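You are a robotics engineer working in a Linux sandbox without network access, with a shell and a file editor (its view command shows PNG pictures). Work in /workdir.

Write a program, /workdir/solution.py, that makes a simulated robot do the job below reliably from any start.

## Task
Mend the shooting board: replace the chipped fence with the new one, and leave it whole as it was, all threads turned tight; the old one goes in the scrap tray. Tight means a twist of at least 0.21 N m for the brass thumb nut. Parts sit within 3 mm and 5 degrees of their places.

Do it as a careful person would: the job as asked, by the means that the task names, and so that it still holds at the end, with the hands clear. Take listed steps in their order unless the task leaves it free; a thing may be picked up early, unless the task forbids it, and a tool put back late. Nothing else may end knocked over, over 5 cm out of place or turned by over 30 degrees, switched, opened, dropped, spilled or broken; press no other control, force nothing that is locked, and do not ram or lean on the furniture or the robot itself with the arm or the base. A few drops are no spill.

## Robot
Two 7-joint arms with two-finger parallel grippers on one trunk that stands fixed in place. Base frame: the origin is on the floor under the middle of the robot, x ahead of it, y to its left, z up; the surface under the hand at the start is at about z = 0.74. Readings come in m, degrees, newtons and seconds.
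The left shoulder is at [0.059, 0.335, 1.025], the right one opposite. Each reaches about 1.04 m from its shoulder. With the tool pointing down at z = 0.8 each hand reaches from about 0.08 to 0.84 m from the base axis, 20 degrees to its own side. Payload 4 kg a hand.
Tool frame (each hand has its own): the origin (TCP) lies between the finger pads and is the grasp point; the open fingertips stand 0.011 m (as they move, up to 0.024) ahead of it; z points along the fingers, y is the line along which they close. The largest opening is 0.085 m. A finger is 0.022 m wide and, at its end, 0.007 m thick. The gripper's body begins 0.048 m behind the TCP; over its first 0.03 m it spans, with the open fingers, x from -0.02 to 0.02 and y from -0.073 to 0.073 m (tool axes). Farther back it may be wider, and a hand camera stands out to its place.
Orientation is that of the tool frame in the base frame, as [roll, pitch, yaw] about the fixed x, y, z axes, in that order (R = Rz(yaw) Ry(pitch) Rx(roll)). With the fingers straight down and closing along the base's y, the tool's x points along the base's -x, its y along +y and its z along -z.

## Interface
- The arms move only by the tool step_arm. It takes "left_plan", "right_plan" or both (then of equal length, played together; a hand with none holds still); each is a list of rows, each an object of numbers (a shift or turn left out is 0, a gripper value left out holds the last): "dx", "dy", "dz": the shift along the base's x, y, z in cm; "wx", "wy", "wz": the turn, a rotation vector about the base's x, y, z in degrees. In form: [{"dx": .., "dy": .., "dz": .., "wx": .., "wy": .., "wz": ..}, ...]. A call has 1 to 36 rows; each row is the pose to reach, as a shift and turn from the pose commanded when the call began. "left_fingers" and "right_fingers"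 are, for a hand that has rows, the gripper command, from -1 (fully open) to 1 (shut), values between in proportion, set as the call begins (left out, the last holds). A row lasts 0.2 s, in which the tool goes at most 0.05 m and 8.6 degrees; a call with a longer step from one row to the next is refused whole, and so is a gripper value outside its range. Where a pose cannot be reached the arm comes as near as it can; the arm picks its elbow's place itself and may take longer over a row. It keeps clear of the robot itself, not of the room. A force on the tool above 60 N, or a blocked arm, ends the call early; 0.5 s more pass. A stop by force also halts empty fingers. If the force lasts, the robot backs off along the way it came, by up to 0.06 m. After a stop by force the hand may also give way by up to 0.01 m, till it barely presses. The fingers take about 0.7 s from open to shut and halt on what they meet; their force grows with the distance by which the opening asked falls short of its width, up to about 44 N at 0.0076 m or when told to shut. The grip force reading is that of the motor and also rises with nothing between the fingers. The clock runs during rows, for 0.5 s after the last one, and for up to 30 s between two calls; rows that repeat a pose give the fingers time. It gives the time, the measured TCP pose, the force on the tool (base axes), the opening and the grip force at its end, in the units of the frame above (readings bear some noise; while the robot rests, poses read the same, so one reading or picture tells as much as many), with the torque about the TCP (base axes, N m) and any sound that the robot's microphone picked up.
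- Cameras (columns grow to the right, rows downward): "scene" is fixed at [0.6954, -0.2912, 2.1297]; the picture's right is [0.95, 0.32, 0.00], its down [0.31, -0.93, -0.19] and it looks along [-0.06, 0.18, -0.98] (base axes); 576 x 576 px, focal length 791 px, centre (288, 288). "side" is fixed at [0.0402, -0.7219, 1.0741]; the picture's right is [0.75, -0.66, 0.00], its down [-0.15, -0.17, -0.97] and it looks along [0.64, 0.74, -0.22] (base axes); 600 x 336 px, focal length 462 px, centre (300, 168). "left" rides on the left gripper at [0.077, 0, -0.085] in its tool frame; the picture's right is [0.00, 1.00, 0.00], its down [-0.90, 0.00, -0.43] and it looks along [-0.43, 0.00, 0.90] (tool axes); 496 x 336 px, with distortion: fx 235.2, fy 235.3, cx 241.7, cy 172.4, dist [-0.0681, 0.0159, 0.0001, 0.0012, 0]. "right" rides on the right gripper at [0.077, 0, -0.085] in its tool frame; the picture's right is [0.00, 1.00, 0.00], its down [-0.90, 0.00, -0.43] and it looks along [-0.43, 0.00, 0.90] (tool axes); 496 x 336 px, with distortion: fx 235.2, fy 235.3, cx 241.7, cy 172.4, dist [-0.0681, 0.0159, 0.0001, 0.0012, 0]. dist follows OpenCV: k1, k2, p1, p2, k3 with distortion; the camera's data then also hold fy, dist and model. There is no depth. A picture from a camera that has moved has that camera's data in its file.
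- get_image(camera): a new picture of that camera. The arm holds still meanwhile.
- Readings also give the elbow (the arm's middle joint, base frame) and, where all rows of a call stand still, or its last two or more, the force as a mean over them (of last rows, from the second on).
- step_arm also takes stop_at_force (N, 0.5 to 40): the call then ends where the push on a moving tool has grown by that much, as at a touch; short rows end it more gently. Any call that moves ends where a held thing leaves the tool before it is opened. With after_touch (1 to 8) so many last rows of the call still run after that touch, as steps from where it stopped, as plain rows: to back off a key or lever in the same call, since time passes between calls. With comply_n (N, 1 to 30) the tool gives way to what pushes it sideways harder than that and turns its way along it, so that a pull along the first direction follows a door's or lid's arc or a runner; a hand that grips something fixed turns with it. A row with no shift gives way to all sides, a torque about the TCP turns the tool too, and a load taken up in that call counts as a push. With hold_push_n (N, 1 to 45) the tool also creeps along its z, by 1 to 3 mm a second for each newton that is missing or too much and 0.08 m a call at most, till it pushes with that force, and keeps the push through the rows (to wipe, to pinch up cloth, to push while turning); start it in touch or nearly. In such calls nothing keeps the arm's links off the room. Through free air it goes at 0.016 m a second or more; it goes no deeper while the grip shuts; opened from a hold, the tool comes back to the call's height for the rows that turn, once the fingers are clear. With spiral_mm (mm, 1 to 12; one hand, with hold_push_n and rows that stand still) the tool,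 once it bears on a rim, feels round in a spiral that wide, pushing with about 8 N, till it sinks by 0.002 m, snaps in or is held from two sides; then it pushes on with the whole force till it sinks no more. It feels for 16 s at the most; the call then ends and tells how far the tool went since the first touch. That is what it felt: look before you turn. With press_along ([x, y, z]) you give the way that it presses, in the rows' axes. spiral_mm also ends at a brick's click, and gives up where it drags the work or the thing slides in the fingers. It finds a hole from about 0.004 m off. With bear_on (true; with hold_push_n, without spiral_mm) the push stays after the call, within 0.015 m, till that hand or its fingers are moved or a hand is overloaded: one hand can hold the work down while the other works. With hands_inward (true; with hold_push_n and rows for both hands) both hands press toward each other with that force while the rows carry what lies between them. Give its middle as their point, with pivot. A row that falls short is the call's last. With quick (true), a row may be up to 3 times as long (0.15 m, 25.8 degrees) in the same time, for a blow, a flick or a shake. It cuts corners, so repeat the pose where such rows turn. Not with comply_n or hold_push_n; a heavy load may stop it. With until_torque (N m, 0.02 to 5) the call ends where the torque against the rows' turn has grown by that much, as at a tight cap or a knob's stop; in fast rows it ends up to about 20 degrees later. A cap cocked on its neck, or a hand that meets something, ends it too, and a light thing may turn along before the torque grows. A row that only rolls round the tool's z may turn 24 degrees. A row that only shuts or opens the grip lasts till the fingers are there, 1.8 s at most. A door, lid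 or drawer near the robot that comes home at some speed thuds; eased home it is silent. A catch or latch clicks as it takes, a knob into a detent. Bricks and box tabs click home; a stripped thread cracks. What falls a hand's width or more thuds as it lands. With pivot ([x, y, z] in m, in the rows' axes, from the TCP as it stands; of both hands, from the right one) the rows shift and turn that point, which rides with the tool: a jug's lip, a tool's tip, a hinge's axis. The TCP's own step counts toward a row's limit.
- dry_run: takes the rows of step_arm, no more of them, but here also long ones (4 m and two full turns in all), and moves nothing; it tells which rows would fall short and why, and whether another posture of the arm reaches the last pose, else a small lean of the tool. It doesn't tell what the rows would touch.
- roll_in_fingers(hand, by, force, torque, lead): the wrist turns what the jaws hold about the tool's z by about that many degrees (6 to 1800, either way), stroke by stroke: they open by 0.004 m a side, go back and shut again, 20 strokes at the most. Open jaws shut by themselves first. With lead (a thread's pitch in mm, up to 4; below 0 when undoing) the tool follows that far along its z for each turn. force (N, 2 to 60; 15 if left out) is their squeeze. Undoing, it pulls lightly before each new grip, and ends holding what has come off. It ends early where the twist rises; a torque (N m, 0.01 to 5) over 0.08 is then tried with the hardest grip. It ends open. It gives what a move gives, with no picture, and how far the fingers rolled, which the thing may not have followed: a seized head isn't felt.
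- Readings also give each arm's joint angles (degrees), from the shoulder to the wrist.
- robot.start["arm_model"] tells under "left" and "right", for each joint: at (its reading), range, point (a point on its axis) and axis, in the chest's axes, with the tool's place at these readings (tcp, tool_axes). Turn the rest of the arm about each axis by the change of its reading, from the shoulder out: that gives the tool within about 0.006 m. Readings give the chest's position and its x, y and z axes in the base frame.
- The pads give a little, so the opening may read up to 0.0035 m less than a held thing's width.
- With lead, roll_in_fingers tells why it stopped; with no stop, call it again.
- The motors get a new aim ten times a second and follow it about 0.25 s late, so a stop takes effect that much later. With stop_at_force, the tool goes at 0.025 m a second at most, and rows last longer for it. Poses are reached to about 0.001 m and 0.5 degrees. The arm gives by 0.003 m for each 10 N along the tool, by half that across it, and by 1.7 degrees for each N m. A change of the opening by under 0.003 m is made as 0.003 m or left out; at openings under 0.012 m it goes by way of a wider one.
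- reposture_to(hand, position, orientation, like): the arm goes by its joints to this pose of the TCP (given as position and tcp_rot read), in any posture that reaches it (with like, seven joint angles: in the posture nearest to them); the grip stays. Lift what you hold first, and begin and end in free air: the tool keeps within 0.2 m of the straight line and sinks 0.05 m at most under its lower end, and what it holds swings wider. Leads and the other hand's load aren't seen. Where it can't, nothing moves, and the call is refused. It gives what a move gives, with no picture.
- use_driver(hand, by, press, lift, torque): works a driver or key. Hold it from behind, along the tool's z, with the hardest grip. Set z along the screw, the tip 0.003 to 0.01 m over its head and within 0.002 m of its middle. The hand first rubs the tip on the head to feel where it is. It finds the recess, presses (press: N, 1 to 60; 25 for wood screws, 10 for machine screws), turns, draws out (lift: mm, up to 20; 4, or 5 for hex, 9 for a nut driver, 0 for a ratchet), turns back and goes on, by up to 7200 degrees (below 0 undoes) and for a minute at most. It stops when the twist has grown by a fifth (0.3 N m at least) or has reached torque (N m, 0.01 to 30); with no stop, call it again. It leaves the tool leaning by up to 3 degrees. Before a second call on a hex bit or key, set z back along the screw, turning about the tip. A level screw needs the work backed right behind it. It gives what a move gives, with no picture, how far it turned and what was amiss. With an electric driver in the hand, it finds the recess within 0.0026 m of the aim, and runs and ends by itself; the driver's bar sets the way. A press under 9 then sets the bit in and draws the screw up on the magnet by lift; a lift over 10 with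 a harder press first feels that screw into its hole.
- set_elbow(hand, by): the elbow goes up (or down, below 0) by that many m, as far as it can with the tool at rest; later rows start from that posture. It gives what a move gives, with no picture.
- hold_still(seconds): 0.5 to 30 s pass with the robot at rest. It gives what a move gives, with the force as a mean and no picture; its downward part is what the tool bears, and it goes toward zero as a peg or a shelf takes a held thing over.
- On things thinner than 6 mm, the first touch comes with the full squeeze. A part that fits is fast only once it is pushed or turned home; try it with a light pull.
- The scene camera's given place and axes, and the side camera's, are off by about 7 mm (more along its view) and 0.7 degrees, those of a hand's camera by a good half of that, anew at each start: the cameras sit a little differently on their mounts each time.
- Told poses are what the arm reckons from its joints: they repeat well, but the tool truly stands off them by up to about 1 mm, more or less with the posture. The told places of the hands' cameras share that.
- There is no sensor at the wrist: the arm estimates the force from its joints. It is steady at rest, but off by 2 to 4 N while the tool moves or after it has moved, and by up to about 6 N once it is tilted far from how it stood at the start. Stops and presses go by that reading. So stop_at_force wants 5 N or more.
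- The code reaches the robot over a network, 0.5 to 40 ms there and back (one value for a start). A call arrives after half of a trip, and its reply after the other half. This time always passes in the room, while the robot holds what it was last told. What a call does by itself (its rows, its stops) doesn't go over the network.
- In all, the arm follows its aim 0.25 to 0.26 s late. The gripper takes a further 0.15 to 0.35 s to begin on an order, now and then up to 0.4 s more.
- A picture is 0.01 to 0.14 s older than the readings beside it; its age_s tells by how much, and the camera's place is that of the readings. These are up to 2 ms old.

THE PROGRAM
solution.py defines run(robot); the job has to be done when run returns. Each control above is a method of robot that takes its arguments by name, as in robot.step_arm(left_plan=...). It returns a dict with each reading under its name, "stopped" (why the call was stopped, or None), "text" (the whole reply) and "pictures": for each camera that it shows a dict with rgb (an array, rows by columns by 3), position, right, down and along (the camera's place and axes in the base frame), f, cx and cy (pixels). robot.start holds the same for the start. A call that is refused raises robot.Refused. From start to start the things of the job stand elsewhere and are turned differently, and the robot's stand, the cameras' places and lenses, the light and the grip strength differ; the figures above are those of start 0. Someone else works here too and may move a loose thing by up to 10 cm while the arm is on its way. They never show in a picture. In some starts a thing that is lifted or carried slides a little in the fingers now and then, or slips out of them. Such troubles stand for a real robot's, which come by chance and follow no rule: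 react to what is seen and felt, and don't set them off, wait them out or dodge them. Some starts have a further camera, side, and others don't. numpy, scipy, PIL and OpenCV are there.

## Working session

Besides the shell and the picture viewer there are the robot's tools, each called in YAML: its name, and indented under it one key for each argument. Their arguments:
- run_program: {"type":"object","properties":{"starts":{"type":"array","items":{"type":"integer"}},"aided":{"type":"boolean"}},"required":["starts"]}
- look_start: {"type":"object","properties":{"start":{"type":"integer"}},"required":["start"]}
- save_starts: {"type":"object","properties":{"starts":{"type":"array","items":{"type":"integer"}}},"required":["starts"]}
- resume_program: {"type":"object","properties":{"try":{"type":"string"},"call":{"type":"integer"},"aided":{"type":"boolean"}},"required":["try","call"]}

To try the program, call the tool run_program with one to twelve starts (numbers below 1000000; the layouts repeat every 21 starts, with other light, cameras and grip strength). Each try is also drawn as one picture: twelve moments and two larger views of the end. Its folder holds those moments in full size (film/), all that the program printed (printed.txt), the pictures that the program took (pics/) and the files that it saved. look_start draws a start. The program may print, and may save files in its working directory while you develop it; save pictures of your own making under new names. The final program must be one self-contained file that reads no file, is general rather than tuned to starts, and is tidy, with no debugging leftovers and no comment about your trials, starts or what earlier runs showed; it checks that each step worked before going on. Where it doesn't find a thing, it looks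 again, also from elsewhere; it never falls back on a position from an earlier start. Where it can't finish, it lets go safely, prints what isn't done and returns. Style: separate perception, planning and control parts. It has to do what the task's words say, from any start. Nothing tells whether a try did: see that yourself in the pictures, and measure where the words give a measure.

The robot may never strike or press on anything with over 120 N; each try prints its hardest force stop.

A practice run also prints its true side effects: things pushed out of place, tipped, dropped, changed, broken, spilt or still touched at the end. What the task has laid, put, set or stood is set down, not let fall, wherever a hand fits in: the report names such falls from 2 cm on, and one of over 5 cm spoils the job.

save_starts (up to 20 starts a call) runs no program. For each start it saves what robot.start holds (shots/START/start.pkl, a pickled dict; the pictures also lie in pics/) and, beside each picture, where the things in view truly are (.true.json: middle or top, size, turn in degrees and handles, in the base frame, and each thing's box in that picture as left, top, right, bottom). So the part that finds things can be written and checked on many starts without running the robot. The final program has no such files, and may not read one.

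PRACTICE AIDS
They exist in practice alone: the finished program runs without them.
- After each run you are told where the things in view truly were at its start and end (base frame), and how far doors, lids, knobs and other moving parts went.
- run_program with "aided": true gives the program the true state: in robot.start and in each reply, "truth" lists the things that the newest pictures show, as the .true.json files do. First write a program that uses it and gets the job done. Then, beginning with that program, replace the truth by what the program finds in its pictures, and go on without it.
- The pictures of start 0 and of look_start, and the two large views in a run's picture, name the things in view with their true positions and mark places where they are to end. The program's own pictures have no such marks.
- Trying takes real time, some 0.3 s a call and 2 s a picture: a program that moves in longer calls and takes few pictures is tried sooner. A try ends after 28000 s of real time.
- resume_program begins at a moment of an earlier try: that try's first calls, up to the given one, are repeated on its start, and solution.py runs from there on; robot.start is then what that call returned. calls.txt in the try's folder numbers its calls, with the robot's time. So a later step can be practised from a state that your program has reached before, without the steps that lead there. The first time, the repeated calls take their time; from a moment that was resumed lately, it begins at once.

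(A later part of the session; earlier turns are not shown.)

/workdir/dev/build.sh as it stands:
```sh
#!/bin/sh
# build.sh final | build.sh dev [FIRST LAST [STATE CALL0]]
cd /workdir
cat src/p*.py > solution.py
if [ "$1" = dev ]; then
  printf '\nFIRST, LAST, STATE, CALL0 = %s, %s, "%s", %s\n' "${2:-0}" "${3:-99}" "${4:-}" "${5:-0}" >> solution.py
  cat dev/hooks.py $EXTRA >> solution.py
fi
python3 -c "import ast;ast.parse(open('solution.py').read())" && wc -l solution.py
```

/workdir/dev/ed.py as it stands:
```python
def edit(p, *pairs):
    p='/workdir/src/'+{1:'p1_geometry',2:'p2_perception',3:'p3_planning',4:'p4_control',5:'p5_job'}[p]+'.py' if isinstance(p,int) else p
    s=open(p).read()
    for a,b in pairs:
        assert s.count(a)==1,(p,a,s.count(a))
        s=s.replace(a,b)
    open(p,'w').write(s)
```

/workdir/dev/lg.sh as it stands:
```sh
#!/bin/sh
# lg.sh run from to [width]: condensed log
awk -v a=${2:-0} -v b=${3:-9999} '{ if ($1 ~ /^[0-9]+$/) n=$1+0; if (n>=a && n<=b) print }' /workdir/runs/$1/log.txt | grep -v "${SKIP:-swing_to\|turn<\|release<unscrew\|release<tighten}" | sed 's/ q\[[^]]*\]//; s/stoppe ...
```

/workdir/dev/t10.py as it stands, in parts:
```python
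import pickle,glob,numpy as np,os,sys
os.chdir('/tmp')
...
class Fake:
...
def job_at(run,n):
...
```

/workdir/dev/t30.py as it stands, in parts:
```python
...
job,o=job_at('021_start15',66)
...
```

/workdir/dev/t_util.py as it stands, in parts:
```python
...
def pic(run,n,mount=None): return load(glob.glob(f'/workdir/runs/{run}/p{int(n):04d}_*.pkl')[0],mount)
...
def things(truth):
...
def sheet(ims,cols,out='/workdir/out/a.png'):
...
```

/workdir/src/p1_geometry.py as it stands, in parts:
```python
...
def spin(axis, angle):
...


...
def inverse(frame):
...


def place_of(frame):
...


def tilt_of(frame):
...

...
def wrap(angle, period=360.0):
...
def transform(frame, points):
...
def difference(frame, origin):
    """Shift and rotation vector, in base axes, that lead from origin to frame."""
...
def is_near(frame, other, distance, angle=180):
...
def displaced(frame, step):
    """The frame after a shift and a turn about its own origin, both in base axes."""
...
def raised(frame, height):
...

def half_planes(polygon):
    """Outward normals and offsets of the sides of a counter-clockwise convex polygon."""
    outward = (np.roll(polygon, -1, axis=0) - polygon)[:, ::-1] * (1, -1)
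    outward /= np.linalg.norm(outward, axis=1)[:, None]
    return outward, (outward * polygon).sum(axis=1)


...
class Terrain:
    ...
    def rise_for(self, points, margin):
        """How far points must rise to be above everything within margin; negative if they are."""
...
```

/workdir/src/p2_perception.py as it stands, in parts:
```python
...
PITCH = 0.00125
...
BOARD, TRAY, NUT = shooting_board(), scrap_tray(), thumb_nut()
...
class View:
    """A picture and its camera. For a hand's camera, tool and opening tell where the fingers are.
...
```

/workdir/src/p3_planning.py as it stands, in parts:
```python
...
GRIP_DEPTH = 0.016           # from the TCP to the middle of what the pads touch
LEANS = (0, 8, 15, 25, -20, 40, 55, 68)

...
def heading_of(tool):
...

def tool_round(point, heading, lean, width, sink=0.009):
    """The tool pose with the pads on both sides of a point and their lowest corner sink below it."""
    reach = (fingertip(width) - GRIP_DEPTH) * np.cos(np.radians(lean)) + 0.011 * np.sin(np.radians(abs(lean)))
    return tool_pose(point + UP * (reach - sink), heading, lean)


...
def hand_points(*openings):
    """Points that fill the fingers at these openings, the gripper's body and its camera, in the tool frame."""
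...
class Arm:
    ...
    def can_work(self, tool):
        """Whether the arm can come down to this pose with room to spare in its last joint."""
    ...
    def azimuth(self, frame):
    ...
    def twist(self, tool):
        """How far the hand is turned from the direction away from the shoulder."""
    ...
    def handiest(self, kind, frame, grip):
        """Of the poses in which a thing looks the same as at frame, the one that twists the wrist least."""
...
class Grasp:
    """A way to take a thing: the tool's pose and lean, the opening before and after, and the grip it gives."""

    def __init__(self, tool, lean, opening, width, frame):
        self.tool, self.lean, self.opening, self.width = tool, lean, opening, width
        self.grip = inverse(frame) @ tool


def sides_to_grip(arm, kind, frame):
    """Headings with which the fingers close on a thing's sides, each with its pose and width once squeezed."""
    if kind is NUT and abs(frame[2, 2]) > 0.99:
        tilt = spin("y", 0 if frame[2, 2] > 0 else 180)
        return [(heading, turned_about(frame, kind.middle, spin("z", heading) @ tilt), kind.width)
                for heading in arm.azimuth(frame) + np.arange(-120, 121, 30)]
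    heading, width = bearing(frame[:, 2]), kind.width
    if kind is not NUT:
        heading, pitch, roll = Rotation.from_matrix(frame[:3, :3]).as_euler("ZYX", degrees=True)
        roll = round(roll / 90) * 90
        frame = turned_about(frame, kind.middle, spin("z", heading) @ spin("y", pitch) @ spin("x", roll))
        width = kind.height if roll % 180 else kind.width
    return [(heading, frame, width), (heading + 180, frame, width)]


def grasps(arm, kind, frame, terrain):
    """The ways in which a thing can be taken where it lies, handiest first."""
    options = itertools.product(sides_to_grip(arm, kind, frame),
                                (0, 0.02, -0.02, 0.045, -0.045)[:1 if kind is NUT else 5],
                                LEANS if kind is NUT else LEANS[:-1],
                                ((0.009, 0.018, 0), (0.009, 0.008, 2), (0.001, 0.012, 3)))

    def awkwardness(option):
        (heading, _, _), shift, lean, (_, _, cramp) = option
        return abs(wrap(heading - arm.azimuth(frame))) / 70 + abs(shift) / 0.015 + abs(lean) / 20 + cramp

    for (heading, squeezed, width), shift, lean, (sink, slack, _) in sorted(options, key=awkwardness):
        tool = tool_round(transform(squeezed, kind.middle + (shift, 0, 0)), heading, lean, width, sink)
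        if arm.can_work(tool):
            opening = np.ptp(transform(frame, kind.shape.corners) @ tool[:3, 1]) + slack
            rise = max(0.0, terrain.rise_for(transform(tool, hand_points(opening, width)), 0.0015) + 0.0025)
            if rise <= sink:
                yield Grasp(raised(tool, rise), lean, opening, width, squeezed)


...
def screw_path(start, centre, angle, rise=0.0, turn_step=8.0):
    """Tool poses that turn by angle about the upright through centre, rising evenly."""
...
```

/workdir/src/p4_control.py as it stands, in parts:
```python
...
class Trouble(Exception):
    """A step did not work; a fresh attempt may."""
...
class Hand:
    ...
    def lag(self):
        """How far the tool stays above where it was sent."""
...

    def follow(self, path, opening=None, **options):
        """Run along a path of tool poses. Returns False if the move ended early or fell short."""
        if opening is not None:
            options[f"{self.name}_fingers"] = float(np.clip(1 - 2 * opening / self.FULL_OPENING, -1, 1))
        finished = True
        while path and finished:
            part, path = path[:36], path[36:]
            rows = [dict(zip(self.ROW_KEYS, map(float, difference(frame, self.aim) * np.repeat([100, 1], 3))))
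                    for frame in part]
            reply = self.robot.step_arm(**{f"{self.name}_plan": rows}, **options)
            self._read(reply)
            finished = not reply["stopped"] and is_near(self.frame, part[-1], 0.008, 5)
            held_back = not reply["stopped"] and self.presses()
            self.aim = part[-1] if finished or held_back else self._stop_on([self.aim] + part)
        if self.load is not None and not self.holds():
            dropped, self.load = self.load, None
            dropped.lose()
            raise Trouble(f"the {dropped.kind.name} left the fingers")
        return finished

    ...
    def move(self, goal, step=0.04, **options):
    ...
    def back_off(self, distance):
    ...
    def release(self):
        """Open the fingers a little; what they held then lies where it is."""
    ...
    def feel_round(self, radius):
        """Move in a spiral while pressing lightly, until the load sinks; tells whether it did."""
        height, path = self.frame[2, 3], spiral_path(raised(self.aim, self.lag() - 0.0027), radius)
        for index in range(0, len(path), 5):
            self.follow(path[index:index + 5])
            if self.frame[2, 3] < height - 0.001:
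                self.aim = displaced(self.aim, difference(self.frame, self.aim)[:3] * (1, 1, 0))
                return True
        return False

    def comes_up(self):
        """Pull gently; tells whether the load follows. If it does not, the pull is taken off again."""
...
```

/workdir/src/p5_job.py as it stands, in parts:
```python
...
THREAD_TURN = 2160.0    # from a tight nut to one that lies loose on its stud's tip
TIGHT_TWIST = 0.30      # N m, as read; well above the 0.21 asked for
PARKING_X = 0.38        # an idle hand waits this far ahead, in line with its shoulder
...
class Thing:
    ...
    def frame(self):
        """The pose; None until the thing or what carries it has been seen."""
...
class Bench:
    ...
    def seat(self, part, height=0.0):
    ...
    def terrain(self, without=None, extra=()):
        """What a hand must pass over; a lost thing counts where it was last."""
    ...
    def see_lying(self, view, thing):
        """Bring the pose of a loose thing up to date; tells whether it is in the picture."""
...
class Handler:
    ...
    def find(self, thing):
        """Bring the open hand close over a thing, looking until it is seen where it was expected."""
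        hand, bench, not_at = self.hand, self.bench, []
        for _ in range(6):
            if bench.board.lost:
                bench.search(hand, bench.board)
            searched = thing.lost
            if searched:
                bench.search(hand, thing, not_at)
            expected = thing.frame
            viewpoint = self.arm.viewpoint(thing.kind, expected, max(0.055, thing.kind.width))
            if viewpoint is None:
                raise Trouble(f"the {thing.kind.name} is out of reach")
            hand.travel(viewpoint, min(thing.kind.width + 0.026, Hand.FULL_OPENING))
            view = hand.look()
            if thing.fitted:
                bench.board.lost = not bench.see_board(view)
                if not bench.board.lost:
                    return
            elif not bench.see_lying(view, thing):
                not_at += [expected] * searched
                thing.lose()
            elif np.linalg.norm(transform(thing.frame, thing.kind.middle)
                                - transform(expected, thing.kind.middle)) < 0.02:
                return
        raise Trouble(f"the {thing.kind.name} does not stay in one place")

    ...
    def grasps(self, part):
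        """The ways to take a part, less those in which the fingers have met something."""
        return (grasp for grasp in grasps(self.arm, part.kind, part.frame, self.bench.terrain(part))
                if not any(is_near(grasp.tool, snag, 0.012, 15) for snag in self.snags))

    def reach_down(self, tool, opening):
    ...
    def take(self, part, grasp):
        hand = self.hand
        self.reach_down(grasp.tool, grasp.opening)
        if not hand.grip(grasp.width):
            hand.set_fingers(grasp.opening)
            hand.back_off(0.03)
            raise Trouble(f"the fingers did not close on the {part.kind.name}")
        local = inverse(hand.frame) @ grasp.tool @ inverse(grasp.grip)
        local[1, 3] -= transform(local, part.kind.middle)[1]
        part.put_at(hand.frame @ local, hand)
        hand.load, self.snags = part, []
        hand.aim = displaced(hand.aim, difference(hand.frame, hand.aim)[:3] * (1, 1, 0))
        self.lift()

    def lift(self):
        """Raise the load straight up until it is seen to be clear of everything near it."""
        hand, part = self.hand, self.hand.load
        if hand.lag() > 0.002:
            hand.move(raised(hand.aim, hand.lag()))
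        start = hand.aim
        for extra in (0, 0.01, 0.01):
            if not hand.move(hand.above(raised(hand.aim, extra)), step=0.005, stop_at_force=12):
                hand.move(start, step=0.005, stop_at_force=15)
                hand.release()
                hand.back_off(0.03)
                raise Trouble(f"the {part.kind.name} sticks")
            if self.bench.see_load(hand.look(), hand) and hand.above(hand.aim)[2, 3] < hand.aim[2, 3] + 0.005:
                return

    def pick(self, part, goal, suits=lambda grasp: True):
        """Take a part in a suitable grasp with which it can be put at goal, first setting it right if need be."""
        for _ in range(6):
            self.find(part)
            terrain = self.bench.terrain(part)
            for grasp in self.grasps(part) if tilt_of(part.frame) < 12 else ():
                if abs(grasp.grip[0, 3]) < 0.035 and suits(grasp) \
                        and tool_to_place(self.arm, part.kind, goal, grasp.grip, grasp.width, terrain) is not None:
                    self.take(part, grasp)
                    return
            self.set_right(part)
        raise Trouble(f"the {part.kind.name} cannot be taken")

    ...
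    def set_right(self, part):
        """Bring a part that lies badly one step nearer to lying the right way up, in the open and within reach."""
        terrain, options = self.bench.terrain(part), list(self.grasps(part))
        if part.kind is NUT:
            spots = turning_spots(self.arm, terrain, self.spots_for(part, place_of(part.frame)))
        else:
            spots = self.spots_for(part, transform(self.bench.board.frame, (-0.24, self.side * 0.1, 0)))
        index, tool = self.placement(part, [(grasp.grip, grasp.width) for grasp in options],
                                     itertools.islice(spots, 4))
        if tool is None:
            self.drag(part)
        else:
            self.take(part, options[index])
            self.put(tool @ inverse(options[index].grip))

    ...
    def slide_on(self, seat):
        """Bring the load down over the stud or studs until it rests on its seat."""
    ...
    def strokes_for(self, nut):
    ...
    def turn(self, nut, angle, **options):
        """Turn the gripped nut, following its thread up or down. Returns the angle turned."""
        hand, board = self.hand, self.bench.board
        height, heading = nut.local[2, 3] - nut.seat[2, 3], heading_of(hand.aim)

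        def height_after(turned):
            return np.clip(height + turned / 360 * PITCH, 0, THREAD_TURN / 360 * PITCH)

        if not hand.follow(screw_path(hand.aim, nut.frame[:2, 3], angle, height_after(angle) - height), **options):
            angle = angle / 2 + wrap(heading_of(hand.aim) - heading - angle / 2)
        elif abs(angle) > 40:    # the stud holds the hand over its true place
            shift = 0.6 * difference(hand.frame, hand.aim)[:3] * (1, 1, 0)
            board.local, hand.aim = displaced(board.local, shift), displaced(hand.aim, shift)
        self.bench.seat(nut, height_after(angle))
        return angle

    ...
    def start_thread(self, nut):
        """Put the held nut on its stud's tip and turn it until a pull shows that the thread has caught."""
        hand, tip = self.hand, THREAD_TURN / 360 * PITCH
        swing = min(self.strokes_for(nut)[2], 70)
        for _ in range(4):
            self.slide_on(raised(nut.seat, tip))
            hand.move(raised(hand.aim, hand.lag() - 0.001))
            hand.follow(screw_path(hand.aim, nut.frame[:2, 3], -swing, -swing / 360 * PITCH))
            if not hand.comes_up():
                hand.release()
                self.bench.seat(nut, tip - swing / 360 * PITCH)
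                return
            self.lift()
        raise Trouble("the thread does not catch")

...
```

```bash
cd /workdir && cat > /tmp/e1.py <<'EOF'
exec(open('/workdir/dev/ed.py').read())
edit(3,
('''    """A way to take a thing: the tool's pose and lean, the opening before and after, and the grip it gives."""

    def __init__(self, tool, lean, opening, width, frame):
        self.tool, self.lean, self.opening, self.width = tool, lean, opening, width
''','''    """A way to take a thing: the tool's pose and lean, the opening before and after, and the grip it gives."""

    def __init__(self, tool, lean, opening, width, frame, awkwardness):
        self.tool, self.lean, self.opening, self.width, self.awkwardness = tool, lean, opening, width, awkwardness
'''),
("np.arange(-120, 121, 30)]","np.arange(-120, 121, 15)]"),
('''    """The ways in which a thing can be taken where it lies, handiest first."""
    options = itertools.product(sides_to_grip(arm, kind, frame),
                                (0, 0.02, -0.02, 0.045, -0.045)[:1 if kind is NUT else 5],
                                LEANS if kind is NUT else LEANS[:-1],
                                ((0.009, 0.018, 0), (0.009, 0.008, 2), (0.001, 0.012, 3)))

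    def awkwardness(option):
        (heading, _, _), shift, lean, (_, _, cramp) = option
        return abs(wrap(heading - arm.azimuth(frame))) / 70 + abs(shift) / 0.015 + abs(lean) / 20 + cramp

    for (heading, squeezed, width), shift, lean, (sink, slack, _) in sorted(options, key=awkwardness):
        tool = tool_round(transform(squeezed, kind.middle + (shift, 0, 0)), heading, lean, width, sink)
        if arm.can_work(tool):
            opening = np.ptp(transform(frame, kind.shape.corners) @ tool[:3, 1]) + slack
            rise = max(0.0, terrain.rise_for(transform(tool, hand_points(opening, width)), 0.0015) + 0.0025)
            if rise <= sink:
                yield Grasp(raised(tool, rise), lean, opening, width, squeezed)
''','''    """The ways in which a thing can be taken where it lies. Deep, upright grips about its middle are handiest."""
    shares, leans = ((0, 0.12, -0.12), LEANS) if kind is NUT else ((0, 0.12, -0.12, 0.27, -0.27), LEANS[:-1])
    for (slack, cramp), share, lean, (heading, squeezed, width) in itertools.product(
            ((0.018, 0), (0.008, 2)), shares, leans, sides_to_grip(arm, kind, frame)):
        tool = tool_round(transform(squeezed, kind.middle + (share * kind.length, 0, 0)), heading, lean, width)
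        if arm.can_work(tool):
            opening = np.ptp(transform(frame, kind.shape.corners) @ tool[:3, 1]) + slack
            rise = max(0.0, terrain.rise_for(transform(tool, hand_points(opening, width)), 0.0015) + 0.0025)
            if rise <= GRIP_SINK:
                awkwardness = abs(arm.twist(tool)) / 70 + abs(share) * 12 + abs(lean) / 20 + rise / 0.002 + cramp
                yield Grasp(raised(tool, rise), lean, opening, width, squeezed, awkwardness)
'''),
("def tool_round(point, heading, lean, width, sink=0.009):","def tool_round(point, heading, lean, width, sink=GRIP_SINK):"),
("LEANS = (0, 8,","GRIP_SINK = 0.009            # how far the fingertips reach below a thing's middle, where there is room\nLEANS = (0, 8,"),
)
edit(1,
('''def half_planes(polygon):''','''def pivot_of(start, end, angle):
    """The point, seen from above, about which a turn by angle leads from one pose to the other."""
    turn = spin("z", angle)[:2, :2]
    return np.linalg.solve(np.eye(2) - turn, end[:2, 3] - turn @ start[:2, 3])


def half_planes(polygon):'''))
edit(4,
('''    def follow(self, path, opening=None, **options):''','''    def relaxed(self):
        """The commanded pose, moved sideways to where the tool is."""
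        return displaced(self.aim, difference(self.frame, self.aim)[:3] * (1, 1, 0))

    def follow(self, path, opening=None, **options):'''),
("                self.aim = displaced(self.aim, difference(self.frame, self.aim)[:3] * (1, 1, 0))\n","                self.aim = self.relaxed()\n"))
edit(5,
("TIGHT_TWIST = 0.30 ","THREAD = THREAD_TURN / 360 * PITCH\nTIGHT_TWIST = 0.30 "),
("- transform(expected, thing.kind.middle)) < 0.02:","- transform(expected, thing.kind.middle)) < 0.012:"),
('''        """The ways to take a part, less those in which the fingers have met something."""
        return (grasp for grasp in grasps(self.arm, part.kind, part.frame, self.bench.terrain(part))
                if not any(is_near(grasp.tool, snag, 0.012, 15) for snag in self.snags))
''','''        """The ways to take a part, handiest first, less those in which the fingers have met something."""
        return sorted((grasp for grasp in grasps(self.arm, part.kind, part.frame, self.bench.terrain(part))
                       if not any(is_near(grasp.tool, snag, 0.012, 15) for snag in self.snags)),
                      key=lambda grasp: grasp.awkwardness)
'''),
('''        local = inverse(hand.frame) @ grasp.tool @ inverse(grasp.grip)
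''','''        if part.kind is NUT and is_near(part.frame, self.bench.board.frame @ part.seat, 0.012) and not hand.comes_up():
            hand.release()
            hand.back_off(0.03)
            self.bench.seat(part, THREAD)
            raise Trouble("the nut is on its thread")
        local = inverse(grasp.grip)
'''),
('''        hand.aim = displaced(hand.aim, difference(hand.frame, hand.aim)[:3] * (1, 1, 0))
        self.lift()
''','''        hand.aim = hand.relaxed()
        self.lift()
'''),
("list(self.grasps(part))","self.grasps(part)"),
('''        height, heading = nut.local[2, 3] - nut.seat[2, 3], heading_of(hand.aim)

        def height_after(turned):
            return np.clip(height + turned / 360 * PITCH, 0, THREAD_TURN / 360 * PITCH)

        if not hand.follow(screw_path(hand.aim, nut.frame[:2, 3], angle, height_after(angle) - height), **options):
            angle = angle / 2 + wrap(heading_of(hand.aim) - heading - angle / 2)
        elif abs(angle) > 40:    # the stud holds the hand over its true place
            shift = 0.6 * difference(hand.frame, hand.aim)[:3] * (1, 1, 0)
            board.local, hand.aim = displaced(board.local, shift), displaced(hand.aim, shift)
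''','''        height, start, centre = nut.local[2, 3] - nut.seat[2, 3], hand.frame, nut.frame[:2, 3]

        def height_after(turned):
            return np.clip(height + turned / 360 * PITCH, 0, THREAD)

        if not hand.follow(screw_path(hand.relaxed(), centre, angle, height_after(angle) - height), **options):
            angle = angle / 2 + wrap(heading_of(hand.aim) - heading_of(start) - angle / 2)
        elif abs(angle) > 80:    # the stud makes the hand turn about its true place
            board.local = displaced(board.local, np.append(0.6 * (pivot_of(start, hand.frame, angle) - centre), 0))
'''),
('''        hand, tip = self.hand, THREAD_TURN / 360 * PITCH
        swing = min(self.strokes_for(nut)[2], 70)
''','''        hand, swing = self.hand, min(self.strokes_for(nut)[2], 70)
'''),
("self.slide_on(raised(nut.seat, tip))","self.slide_on(raised(nut.seat, THREAD))"),
("self.bench.seat(nut, tip - swing / 360 * PITCH)","self.bench.seat(nut, THREAD - swing / 360 * PITCH)"),
)
EOF
python3 /tmp/e1.py; grep -n "local = inverse(grasp.grip)" -B14 -A8 src/p5_job.py
```

```text
234-            raise Trouble("the fingers met something on their way down")
235-
236-    def take(self, part, grasp):
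237-        hand = self.hand
238-        self.reach_down(grasp.tool, grasp.opening)
239-        if not hand.grip(grasp.width):
240-            hand.set_fingers(grasp.opening)
241-            hand.back_off(0.03)
242-            raise Trouble(f"the fingers did not close on the {part.kind.name}")
243-        if part.kind is NUT and is_near(part.frame, self.bench.board.frame @ part.seat, 0.012) and not hand.comes_up():
244-            hand.release()
245-            hand.back_off(0.03)
246-            self.bench.seat(part, THREAD)
247-            raise Trouble("the nut is on its thread")
248:        local = inverse(grasp.grip)
249-        local[1, 3] -= transform(local, part.kind.middle)[1]
250-        part.put_at(hand.frame @ local, hand)
251-        hand.load, self.snags = part, []
252-        hand.aim = hand.relaxed()
253-        self.lift()
254-
255-    def lift(self):
256-        """Raise the load straight up until it is seen to be clear of everything near it."""
```

```bash
cd /workdir && cat > /tmp/e2.py <<'EOF'
exec(open('/workdir/dev/ed.py').read())
edit(4,("                self.aim = self.relaxed()\n","                self.follow([self.relaxed()])\n"))
edit(5,
('''        if part.kind is NUT and is_near(part.frame, self.bench.board.frame @ part.seat, 0.012) and not hand.comes_up():
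''','''        local = inverse(hand.frame) @ grasp.tool @ inverse(grasp.grip)
        local[1, 3] -= transform(local, part.kind.middle)[1]
        if part.kind is NUT and is_near(part.frame, self.bench.board.frame @ part.seat, 0.012) and not hand.comes_up():
'''),
('''        local = inverse(grasp.grip)
        local[1, 3] -= transform(local, part.kind.middle)[1]
''',''),
("        hand.aim = hand.relaxed()\n",""),
('''        if hand.lag() > 0.002:
            hand.move(raised(hand.aim, hand.lag()))
        start = hand.aim
''','''        start = raised(hand.relaxed(), max(0.0, hand.lag()))
        hand.follow([start])
'''))
EOF
python3 /tmp/e2.py; python3 dev/t30.py 2>&1 | head -14; python3 - <<'EOF'
exec(open('/workdir/dev/t10.py').read())
import time
for run,n,i in (('021_start15',78,5),('021_start15',90,5),('021_start15',407,5),('021_start15',417,5),('021_start11',185,3),('021_start12',187,3)):
    try: job,o=job_at(run,n)
    except IndexError: continue
    b=job.bench; p=b.things[i]; R=job.right
    v=View(o['pictures']['right'],R.hand.mount,R.hand.frame,R.hand.opening); b.see_lying(v,p)
    t=time.time(); G=R.grasps(p); print(run,n,p.kind.name,round(tilt_of(p.frame)),len(G),round(time.time()-t,1))
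    for g in G[:3]: print('   ',round(heading_of(g.tool)),g.lean,round(g.opening,4),place_of(g.grip).round(4),round(g.awkwardness,2))
EOF
```

```text
[ 0.56821732 -0.00263292  0.77230357] [ 0.61971844 -0.03450338  0.77206829] False
20 1.927377700805664
93 0 0.047714210598453474 [0.568  0.0009 0.7986]
93 8 0.04771421059845336 [ 0.5681 -0.0013  0.7999]
-87 0 0.047714210598453474 [0.568  0.0009 0.7986]
93 -20 0.04771421059845336 [0.5677 0.0063 0.8009]
-87 8 0.04771421059845336 [0.5679 0.0031 0.7999]
-87 15 0.047714210598453474 [0.5678 0.005  0.8006]
93 15 0.047714210598453474 [ 0.5683 -0.0033  0.8025]
93 0 0.03771421059845347 [0.568  0.0009 0.7986]
-87 25 0.047714210598453474 [0.5677 0.0076 0.801 ]
93 8 0.03771421059845336 [ 0.5681 -0.0013  0.7999]
-90 0 True -0.0025 [-0.011   0.0145  0.0238] [0.5537 0.0084 0.7748]
-90 15 True 0.0158 [0.011  0.0145 0.0238] [ 0.5537 -0.0153  0.7805]
021_start15 78 thumb nut 46 0 0.2
021_start15 90 thumb nut 90 0 0.1
021_start15 407 thumb nut 180 414 1.8
    33 0 0.0477 [ 0.      0.     -0.0093] 3.01
    48 0 0.0477 [-0.     -0.     -0.0093] 3.23
    63 0 0.0477 [ 0.      0.     -0.0093] 3.44
021_start15 417 thumb nut 0 561 2.0
    53 0 0.0478 [0.     0.     0.0263] 0.44
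    68 0 0.0478 [-0.      0.      0.0263] 0.66
    53 8 0.0478 [-0.0022  0.      0.0276] 0.84
021_start11 185 new fence 0 94 0.2
    -80 0 0.056 [0.     0.     0.0259] 1.02
    -80 8 0.056 [0.0022 0.     0.0272] 1.43
    100 0 0.056 [0.     0.     0.0259] 1.55
```

```bash
cd /workdir && dev/build.sh dev 0 99 && cat > dev/sum.sh <<'EOF'
#!/bin/sh
# sum.sh RUNPREFIX: troubles per start, with step and call
for d in /workdir/runs/$1_*; do
  echo "$(basename $d): $(awk '/^====/{step=$0; sub(/^==== /,"",step); sub(/ at call.*/,"",step)} $1 ~ /^[0-9]+$/{n=$1} /^!!!!/{t=$0; sub(/^!!!! /,"",t); printf "[%s @%s %s] ", step, n, t}' $d/log.txt | sed "s/Trouble//g; s/screw on and tighten/tighten/g; s/the //g")"
done
EOF
chmod +x dev/sum.sh; dev/sum.sh 021 | head -3
```

```text
1751 solution.py
021_start11: [fit new fence @190 ('fingers did not close on new fence')] [fit clamping bar @275 ('clamping bar left fingers')] 
021_start12: 
021_start13: [take off chipped fence @177 ('chipped fence left fingers')] [tighten far nut @428 ('fingers did not close on nut')] [tighten near nut @464 ('thumb nut left fingers')] 
```

run_program:
  starts: [21,22,23,24,25,26,27,28,29,30,31,33]
  aided: true

```text
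start 21: the program ran to its end; ended at 939 s after 518 calls; force stops 0; side effects: none; picture: runs/022_start21/film.png
truly, at the start (base frame, m): new fence middle [0.644, -0.346, 0.752], turned -10.0 degrees; clamping bar middle [0.67, -0.085, 0.803], turned -90.0 degrees; brass thumb nut middle [0.62, -0.085, 0.818], turned -90.0 degrees; brass thumb nut middle [0.72, -0.085, 0.818], turned -90.0 degrees; chipped fence middle [0.67, -0.085, 0.784], turned -90.0 degrees; scrap tray top [0.645, 0.247, 0.746], turned -90.0 degrees; scrap tray middle [0.645, 0.247, 0.756], turned -90.0 degrees; shooting board middle [0.64, -0.015, 0.781], turned -90.0 degrees
truly, at the end (base frame, m): new fence middle [0.67, -0.085, 0.784], turned -90.0 degrees; clamping bar middle [0.671, -0.085, 0.803], turned -90.0 degrees; brass thumb nut middle [0.62, -0.085, 0.818], turned 15.0 degrees; brass thumb nut middle [0.72, -0.085, 0.818], turned 40.0 degrees; chipped fence middle [0.645, 0.247, 0.758], turned -90.0 degrees; scrap tray top [0.645, 0.247, 0.746], turned -90.0 degrees; scrap tray middle [0.645, 0.247, 0.756], turned -90.0 degrees
The board is mended.
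sim 938.8 calls 518 real 1037

start 22: the program ran to its end; ended at 849 s after 437 calls; force stops 0; side effects: none; picture: runs/022_start22/film.png
truly, at the start (base frame, m): new fence middle [0.751, -0.366, 0.752], turned -26.0 degrees; clamping bar middle [0.67, -0.135, 0.803], turned -90.0 degrees; brass thumb nut middle [0.62, -0.135, 0.818], turned -90.0 degrees; brass thumb nut middle [0.72, -0.135, 0.818], turned -90.0 degrees; chipped fence middle [0.67, -0.135, 0.784], turned -90.0 degrees; scrap tray top [0.645, 0.197, 0.746], turned -90.0 degrees; scrap tray middle [0.645, 0.197, 0.756], turned -90.0 degrees; shooting board middle [0.64, -0.065, 0.781], turned -90.0 degrees
truly, at the end (base frame, m): new fence middle [0.668, -0.136, 0.784], turned -91.0 degrees; clamping bar middle [0.669, -0.136, 0.803], turned -90.0 degrees; brass thumb nut middle [0.619, -0.136, 0.818], turned 10.0 degrees; brass thumb nut middle [0.719, -0.137, 0.818], turned 8.0 degrees; chipped fence middle [0.646, 0.196, 0.758], turned -90.0 degrees; scrap tray top [0.645, 0.197, 0.746], turned -90.0 degrees; scrap tray middle [0.645, 0.197, 0.756], turned -90.0 degrees
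The board is mended.
sim 849.1 calls 437 real 977

start 23: the program ran to its end; ended at 844 s after 447 calls; force stops 0; side effects: none; picture: runs/022_start23/film.png
truly, at the start (base frame, m): new fence middle [0.532, -0.393, 0.752], turned -137.0 degrees; clamping bar middle [0.62, -0.135, 0.803], turned -90.0 degrees; brass thumb nut middle [0.57, -0.135, 0.818], turned -90.0 degrees; brass thumb nut middle [0.67, -0.135, 0.818], turned -90.0 degrees; chipped fence middle [0.62, -0.135, 0.784], turned -90.0 degrees; scrap tray top [0.595, 0.197, 0.746], turned -90.0 degrees; shooting board middle [0.59, -0.065, 0.781], turned -90.0 degrees; scrap tray middle [0.595, 0.197, 0.756], turned -90.0 degrees
truly, at the end (base frame, m): new fence middle [0.62, -0.135, 0.784], turned -90.0 degrees; clamping bar middle [0.621, -0.135, 0.803], turned -90.0 degrees; brass thumb nut middle [0.57, -0.135, 0.818], turned 12.0 degrees; brass thumb nut middle [0.67, -0.135, 0.818], turned 9.0 degrees; chipped fence middle [0.596, 0.196, 0.758], turned -90.0 degrees; scrap tray top [0.595, 0.197, 0.746], turned -90.0 degrees; scrap tray middle [0.595, 0.197, 0.756], turned -90.0 degrees; shooting board middle [0.59, -0.065, 0.781], turned -90.0 degrees
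The board is mended.
sim 844.1 calls 447 real 977

start 24: the program ran to its end; ended at 980 s after 584 calls; force stops 0; side effects: none; picture: runs/022_start24/film.png
truly, at the start (base frame, m): new fence middle [0.747, -0.285, 0.752], turned -112.0 degrees; clamping bar middle [0.72, -0.085, 0.803], turned -90.0 degrees; brass thumb nut middle [0.67, -0.085, 0.818], turned -90.0 degrees; brass thumb nut middle [0.77, -0.085, 0.818], turned -90.0 degrees; chipped fence middle [0.72, -0.085, 0.784], turned -90.0 degrees; scrap tray top [0.695, 0.247, 0.746], turned -90.0 degrees; scrap tray middle [0.695, 0.247, 0.756], turned -90.0 degrees; shooting board middle [0.69, -0.015, 0.781], turned -90.0 degrees
truly, at the end (base frame, m): new fence middle [0.719, -0.085, 0.784], turned -90.0 degrees; clamping bar middle [0.72, -0.086, 0.803], turned -91.0 degrees; brass thumb nut middle [0.67, -0.085, 0.818], turned 15.0 degrees; brass thumb nut middle [0.77, -0.086, 0.818], turned -70.0 degrees; chipped fence middle [0.695, 0.246, 0.758], turned -90.0 degrees; scrap tray top [0.695, 0.247, 0.746], turned -90.0 degrees; scrap tray middle [0.695, 0.247, 0.756], turned -90.0 degrees
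The board is mended.
sim 979.5 calls 584 real 1096

start 25: the program ran to its end; ended at 833 s after 443 calls; force stops 0; side effects: none; picture: runs/022_start25/film.png
truly, at the start (base frame, m): new fence middle [0.457, -0.234, 0.752], turned -60.0 degrees; clamping bar middle [0.62, -0.035, 0.803], turned -90.0 degrees; brass thumb nut middle [0.57, -0.035, 0.818], turned -90.0 degrees; brass thumb nut middle [0.67, -0.035, 0.818], turned -90.0 degrees; chipped fence middle [0.62, -0.035, 0.784], turned -90.0 degrees; scrap tray top [0.595, 0.297, 0.746], turned -90.0 degrees; scrap tray middle [0.595, 0.297, 0.756], turned -90.0 degrees; shooting board middle [0.59, 0.035, 0.781], turned -90.0 degrees; shooting board leaflet middle [0.851, 0.105, 0.873], turned -96.0 degrees
truly, at the end (base frame, m): new fence middle [0.62, -0.036, 0.784], turned -90.0 degrees; clamping bar middle [0.619, -0.036, 0.803], turned -91.0 degrees; brass thumb nut middle [0.569, -0.036, 0.818], turned 6.0 degrees; brass thumb nut middle [0.669, -0.036, 0.818], turned 17.0 degrees; chipped fence middle [0.595, 0.297, 0.758], turned -90.0 degrees; scrap tray top [0.595, 0.297, 0.746], turned -90.0 degrees; scrap tray middle [0.595, 0.297, 0.756], turned -90.0 degrees
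The board is mended.
sim 833.4 calls 443 real 949

start 26: the program ran to its end; ended at 852 s after 454 calls; force stops 0; side effects: none; picture: runs/022_start26/film.png
truly, at the start (base frame, m): new fence middle [0.557, -0.276, 0.752], turned 65.0 degrees; clamping bar middle [0.62, -0.035, 0.803], turned -90.0 degrees; brass thumb nut middle [0.57, -0.035, 0.818], turned -90.0 degrees; brass thumb nut middle [0.67, -0.035, 0.818], turned -90.0 degrees; chipped fence middle [0.62, -0.035, 0.784], turned -90.0 degrees; scrap tray top [0.595, 0.297, 0.746], turned -90.0 degrees; shooting board middle [0.59, 0.035, 0.781], turned -90.0 degrees; scrap tray middle [0.595, 0.297, 0.756], turned -90.0 degrees
truly, at the end (base frame, m): new fence middle [0.619, -0.036, 0.784], turned 90.0 degrees; clamping bar middle [0.619, -0.036, 0.803], turned -90.0 degrees; brass thumb nut middle [0.569, -0.036, 0.818], turned 7.0 degrees; brass thumb nut middle [0.669, -0.036, 0.818], turned 14.0 degrees; chipped fence middle [0.596, 0.297, 0.758], turned -90.0 degrees; scrap tray top [0.595, 0.297, 0.746], turned -90.0 degrees; scrap tray middle [0.595, 0.297, 0.756], turned -90.0 degrees
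The board is mended.
sim 851.6 calls 454 real 1000

start 27: the program ran to its end; ended at 922 s after 520 calls; force stops 0; side effects: none; picture: runs/022_start27/film.png
truly, at the start (base frame, m): new fence middle [0.617, -0.373, 0.752], turned 32.0 degrees; clamping bar middle [0.72, -0.135, 0.803], turned -90.0 degrees; brass thumb nut middle [0.67, -0.135, 0.818], turned -90.0 degrees; brass thumb nut middle [0.77, -0.135, 0.818], turned -90.0 degrees; chipped fence middle [0.72, -0.135, 0.784], turned -90.0 degrees; scrap tray top [0.695, 0.197, 0.746], turned -90.0 degrees; scrap tray middle [0.695, 0.197, 0.756], turned -90.0 degrees; shooting board middle [0.69, -0.065, 0.781], turned -90.0 degrees
truly, at the end (base frame, m): new fence middle [0.721, -0.135, 0.784], turned 90.0 degrees; clamping bar middle [0.719, -0.136, 0.803], turned -90.0 degrees; brass thumb nut middle [0.67, -0.135, 0.818], turned 11.0 degrees; brass thumb nut middle [0.77, -0.135, 0.818], turned -48.0 degrees; chipped fence middle [0.695, 0.197, 0.758], turned -90.0 degrees; scrap tray top [0.695, 0.197, 0.746], turned -90.0 degrees; scrap tray middle [0.695, 0.197, 0.756], turned -90.0 degrees
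Trouble: the chipped fence left the fingers.
The board is mended.
sim 921.5 calls 520 real 1003

start 28: the program ran to its end; ended at 842 s after 449 calls; force stops 0; side effects: none; picture: runs/022_start28/film.png
truly, at the start (base frame, m): new fence middle [0.742, -0.245, 0.752], turned -82.0 degrees; clamping bar middle [0.62, -0.035, 0.803], turned -90.0 degrees; brass thumb nut middle [0.57, -0.035, 0.818], turned -90.0 degrees; brass thumb nut middle [0.67, -0.035, 0.818], turned -90.0 degrees; chipped fence middle [0.62, -0.035, 0.784], turned -90.0 degrees; scrap tray top [0.595, 0.297, 0.746], turned -90.0 degrees; scrap tray middle [0.595, 0.297, 0.756], turned -90.0 degrees; shooting board middle [0.59, 0.035, 0.781], turned -90.0 degrees; shooting board leaflet middle [0.827, 0.149, 0.873], turned -89.0 degrees
truly, at the end (base frame, m): new fence middle [0.62, -0.035, 0.784], turned -90.0 degrees; clamping bar middle [0.62, -0.036, 0.803], turned -90.0 degrees; brass thumb nut middle [0.57, -0.035, 0.818], turned 8.0 degrees; brass thumb nut middle [0.67, -0.035, 0.818], turned 17.0 degrees; chipped fence middle [0.595, 0.297, 0.758], turned -90.0 degrees; scrap tray top [0.595, 0.297, 0.746], turned -90.0 degrees; scrap tray middle [0.595, 0.297, 0.756], turned -90.0 degrees
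The board is mended.
sim 841.6 calls 449 real 896

start 29: the program ran to its end; ended at 850 s after 458 calls; force stops 0; side effects: none; picture: runs/022_start29/film.png
truly, at the start (base frame, m): new fence middle [0.578, -0.348, 0.752], turned 25.0 degrees; clamping bar middle [0.67, -0.135, 0.803], turned -90.0 degrees; brass thumb nut middle [0.62, -0.135, 0.818], turned -90.0 degrees; brass thumb nut middle [0.72, -0.135, 0.818], turned -90.0 degrees; chipped fence middle [0.67, -0.135, 0.784], turned -90.0 degrees; scrap tray top [0.645, 0.197, 0.746], turned -90.0 degrees; scrap tray middle [0.645, 0.197, 0.756], turned -90.0 degrees; shooting board middle [0.64, -0.065, 0.781], turned -90.0 degrees
truly, at the end (base frame, m): new fence middle [0.667, -0.136, 0.784], turned 89.0 degrees; clamping bar middle [0.667, -0.136, 0.803], turned -91.0 degrees; brass thumb nut middle [0.617, -0.136, 0.818], turned 10.0 degrees; brass thumb nut middle [0.717, -0.137, 0.818], turned 9.0 degrees; chipped fence middle [0.645, 0.196, 0.758], turned -90.0 degrees; scrap tray top [0.645, 0.197, 0.746], turned -90.0 degrees; scrap tray middle [0.645, 0.197, 0.756], turned -90.0 degrees
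The board is mended.
sim 849.9 calls 458 real 962

start 30: the program ran to its end; ended at 917 s after 502 calls; force stops 0; side effects: none; picture: runs/022_start30/film.png
truly, at the start (base frame, m): new fence middle [0.553, -0.356, 0.752], turned 20.0 degrees; clamping bar middle [0.72, -0.135, 0.803], turned -90.0 degrees; brass thumb nut middle [0.67, -0.135, 0.818], turned -90.0 degrees; brass thumb nut middle [0.77, -0.135, 0.818], turned -90.0 degrees; chipped fence middle [0.72, -0.135, 0.784], turned -90.0 degrees; scrap tray top [0.695, 0.197, 0.746], turned -90.0 degrees; scrap tray middle [0.695, 0.197, 0.756], turned -90.0 degrees; shooting board middle [0.69, -0.065, 0.781], turned -90.0 degrees
truly, at the end (base frame, m): new fence middle [0.718, -0.136, 0.784], turned 90.0 degrees; clamping bar middle [0.718, -0.136, 0.803], turned -91.0 degrees; brass thumb nut middle [0.669, -0.136, 0.818], turned 10.0 degrees; brass thumb nut middle [0.769, -0.136, 0.818], turned -51.0 degrees; chipped fence middle [0.696, 0.196, 0.758], turned -90.0 degrees; scrap tray top [0.695, 0.197, 0.746], turned -90.0 degrees; scrap tray middle [0.695, 0.197, 0.756], turned -90.0 degrees
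The board is mended.
sim 916.9 calls 502 real 1045

start 31: the program ran to its end; ended at 956 s after 549 calls; force stops 0; side effects: none; picture: runs/022_start31/film.png
truly, at the start (base frame, m): new fence middle [0.568, -0.2, 0.752], turned 71.0 degrees; clamping bar middle [0.67, 0.015, 0.803], turned -90.0 degrees; brass thumb nut middle [0.62, 0.015, 0.818], turned -90.0 degrees; brass thumb nut middle [0.72, 0.015, 0.818], turned -90.0 degrees; chipped fence middle [0.67, 0.015, 0.784], turned -90.0 degrees; scrap tray top [0.645, 0.347, 0.746], turned -90.0 degrees; scrap tray middle [0.645, 0.347, 0.756], turned -90.0 degrees; shooting board middle [0.64, 0.085, 0.781], turned -90.0 degrees
truly, at the end (base frame, m): new fence middle [0.67, 0.014, 0.784], turned 90.0 degrees; clamping bar middle [0.67, 0.015, 0.803], turned -90.0 degrees; brass thumb nut middle [0.62, 0.014, 0.818], turned 5.0 degrees; brass thumb nut middle [0.72, 0.014, 0.818], turned -10.0 degrees; chipped fence middle [0.646, 0.347, 0.758], turned -90.0 degrees; scrap tray top [0.645, 0.347, 0.746], turned -90.0 degrees; scrap tray middle [0.645, 0.347, 0.756], turned -90.0 degrees
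The board is mended.
sim 955.8 calls 549 real 1050

start 33: the program ran to its end; ended at 888 s after 483 calls; force stops 0; side effects: none; picture: runs/022_start33/film.png
truly, at the start (base frame, m): new fence middle [0.781, -0.425, 0.752], turned -158.0 degrees; clamping bar middle [0.72, -0.185, 0.803], turned -90.0 degrees; brass thumb nut middle [0.67, -0.185, 0.818], turned -90.0 degrees; brass thumb nut middle [0.77, -0.185, 0.818], turned -90.0 degrees; chipped fence middle [0.72, -0.185, 0.784], turned -90.0 degrees; scrap tray top [0.695, 0.147, 0.746], turned -90.0 degrees; shooting board middle [0.69, -0.115, 0.781], turned -90.0 degrees; scrap tray middle [0.695, 0.147, 0.756], turned -90.0 degrees
truly, at the end (base frame, m): new fence middle [0.719, -0.186, 0.784], turned -91.0 degrees; clamping bar middle [0.72, -0.185, 0.803], turned -90.0 degrees; brass thumb nut middle [0.67, -0.186, 0.818], turned 8.0 degrees; brass thumb nut middle [0.77, -0.186, 0.818], turned -103.0 degrees; chipped fence middle [0.696, 0.146, 0.758], turned -90.0 degrees; scrap tray top [0.695, 0.147, 0.746], turned -90.0 degrees
The board is mended.
sim 887.5 calls 483 real 986
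```

```bash
cd /workdir && for s in 21 22 23 24 25 26 27 28 29 30 31 33; do echo $s $(grep " r swing_to<" runs/022_start$s/log.txt | sed 's/.* e\[\([^]]*\)\].*/\1/' | awk -F, '{d=sqrt($1*$1+$2*$2); if(d>m)m=d; if(d>3)n++} END {print m, n+0}') feel $(grep -c "feel_round<slide" runs/022_start$s/log.txt) lifts $(grep -c "move<lift<slide_on" runs/022_start$s/log.txt) ; done; grep -n "==== screw\|==== check" runs/022_start24/log.txt; SKIP=zzz dev/lg.sh 022_start24 548 580 170 | grep -v "PIC\|fit"
```

```text
21 2.11896 0 feel 0 lifts 0
22 0.948683 0 feel 0 lifts 0
23 1.20416 0 feel 0 lifts 0
24 1.36015 0 feel 0 lifts 0
25 1.41421 0 feel 0 lifts 0
26 1.39284 0 feel 0 lifts 0
27 1.36015 0 feel 2 lifts 0
28 1.44222 0 feel 0 lifts 0
29 1.253 0 feel 0 lifts 0
30 1.42127 0 feel 2 lifts 0
31 1.14018 0 feel 0 lifts 0
33 1.87883 0 feel 2 lifts 0
452:==== screw on and tighten the far nut at call 368 t=590 real=654
611:==== screw on and tighten the near nut at call 510 t=816 real=929
686:==== check the mended board at call 578 t=972 real=1091
 549 897s r set_fingers<release<tighten n1 p[670.2,-85.2,840.4] h262 e[-0.3,-0.1,-0.2,0.2,-0.0,0.0] F[-1.0,-1.2,-0.3] Tz0.03 o40.3/0  
 551 903s r set_fingers<grip<swing_to n1 p[670.2,-85.4,841.2] h142 e[0.0,0.0,0.6,0.1,-0.1,0.0] F[-1.9,-1.4,-1.5] Tz-0.15 o30.0/44  
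 553 910s r set_fingers<release<tighten n1 p[669.9,-85.6,840.2] h262 e[-0.2,-0.2,0.4,0.1,0.1,-0.1] F[-0.2,-1.5,-1.6] Tz-0.02 o40.7/0  
 555 916s r set_fingers<grip<swing_to n1 p[669.8,-85.3,839.4] h142 e[-0.3,0.2,-0.4,0.1,0.1,0.1] F[0.0,0.1,-1.3] Tz-0.01 o29.6/45  
 557 924s r set_fingers<release<tighten n1 p[670.3,-85.8,839.1] h262 e[0.1,0.1,0.2,-0.0,-0.1,0.0] F[-0.3,-1.6,-1.6] Tz-0.01 o40.3/0  
 559 930s r set_fingers<grip<swing_to n1 p[670.2,-85.5,839.8] h142 e[0.0,-0.1,0.9,0.1,-0.2,-0.1] F[-0.8,-1.3,-0.8] Tz-0.04 o30.0/45  
 561 938s r set_fingers<release<tighten n1 p[670.6,-85.1,837.9] h262 e[0.4,0.2,-0.2,0.1,0.3,0.0] F[-1.3,-0.7,-1.1] Tz0.03 o40.7/0  
 563 944s r set_fingers<grip<swing_to n1 p[669.9,-85.5,838.3] h142 e[-0.3,-0.0,0.2,0.2,-0.1,0.1] F[-1.1,-0.5,-0.9] Tz-0.02 o29.6/45  
 569 954s r set_fingers<release<tighten n1 p[670.2,-85.7,837.6] h262 e[0.0,0.0,0.3,0.1,0.2,-0.1] F[-0.7,-1.6,-1.2] Tz-0.06 o40.3/0  
 571 960s r set_fingers<grip<swing_to n1 p[670.1,-85.7,837.3] h142 e[-0.0,-0.2,0.0,0.1,-0.2,0.1] F[-1.4,-2.4,1.1] Tz-0.1 o29.6/45  
 577 970s r set_fingers<release<tighten n1 p[670.0,-85.1,836.1] h-63 e[-0.0,0.2,-0.7,0.1,-0.0,0.4] F[-0.8,0.1,-0.6] Tz-0.02 o39.9/0  
==== check the mended board at call 578 t=972 real=1091
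 579 974s r travel<find<inspect n10 p[710.3,-86.2,873.5] h-0 e[0.1,-0.1,-0.2,-0.3,0.3,0.6] F[-1.9,-1.2,-0.4] Tz0.02 o52.1/0  
```

```bash
cd /workdir && grep "PIC" runs/022_start29/log.txt | awk '{print $1}' | tr '\n' ' '; python3 - <<'EOF'
import cv2,numpy as np,glob
exec(open('/workdir/dev/t_util.py').read())
import re
L=open('/workdir/runs/022_start29/log.txt').read().split('\n')
def first_pic_after(s):
    i=next(k for k,l in enumerate(L) if s in l); return [int(l.split()[0]) for l in L[i:] if ' PIC ' in l]
a=first_pic_after('==== fit the new')[0]; b=first_pic_after('==== take off the chipped')[0]; c=first_pic_after('==== check')[1]
ims=[cv2.resize(pic('022_start29',n).rgb[...,::-1].astype(np.uint8),None,fx=1.5,fy=1.5,interpolation=cv2.INTER_CUBIC) for n in (a,b,c)]
s=cv2.imread('/workdir/start0/pics/000_side.png'); ims.append(cv2.resize(s[40:220,230:500],(744,504),interpolation=cv2.INTER_CUBIC))
sheet(ims,2)
EOF
```

```text
3 5 7 9 11 13 15 60 62 69 71 116 118 125 127 133 135 142 144 150 152 159 162 164 166 168 170 172 178 180 187 190 196 198 200 202 204 206 208 210 212 252 255 261 263 265 267 269 271 295 297 303 305 307 309 311 370 376 378 380 382 384 386 388 390 392 454 456 
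```

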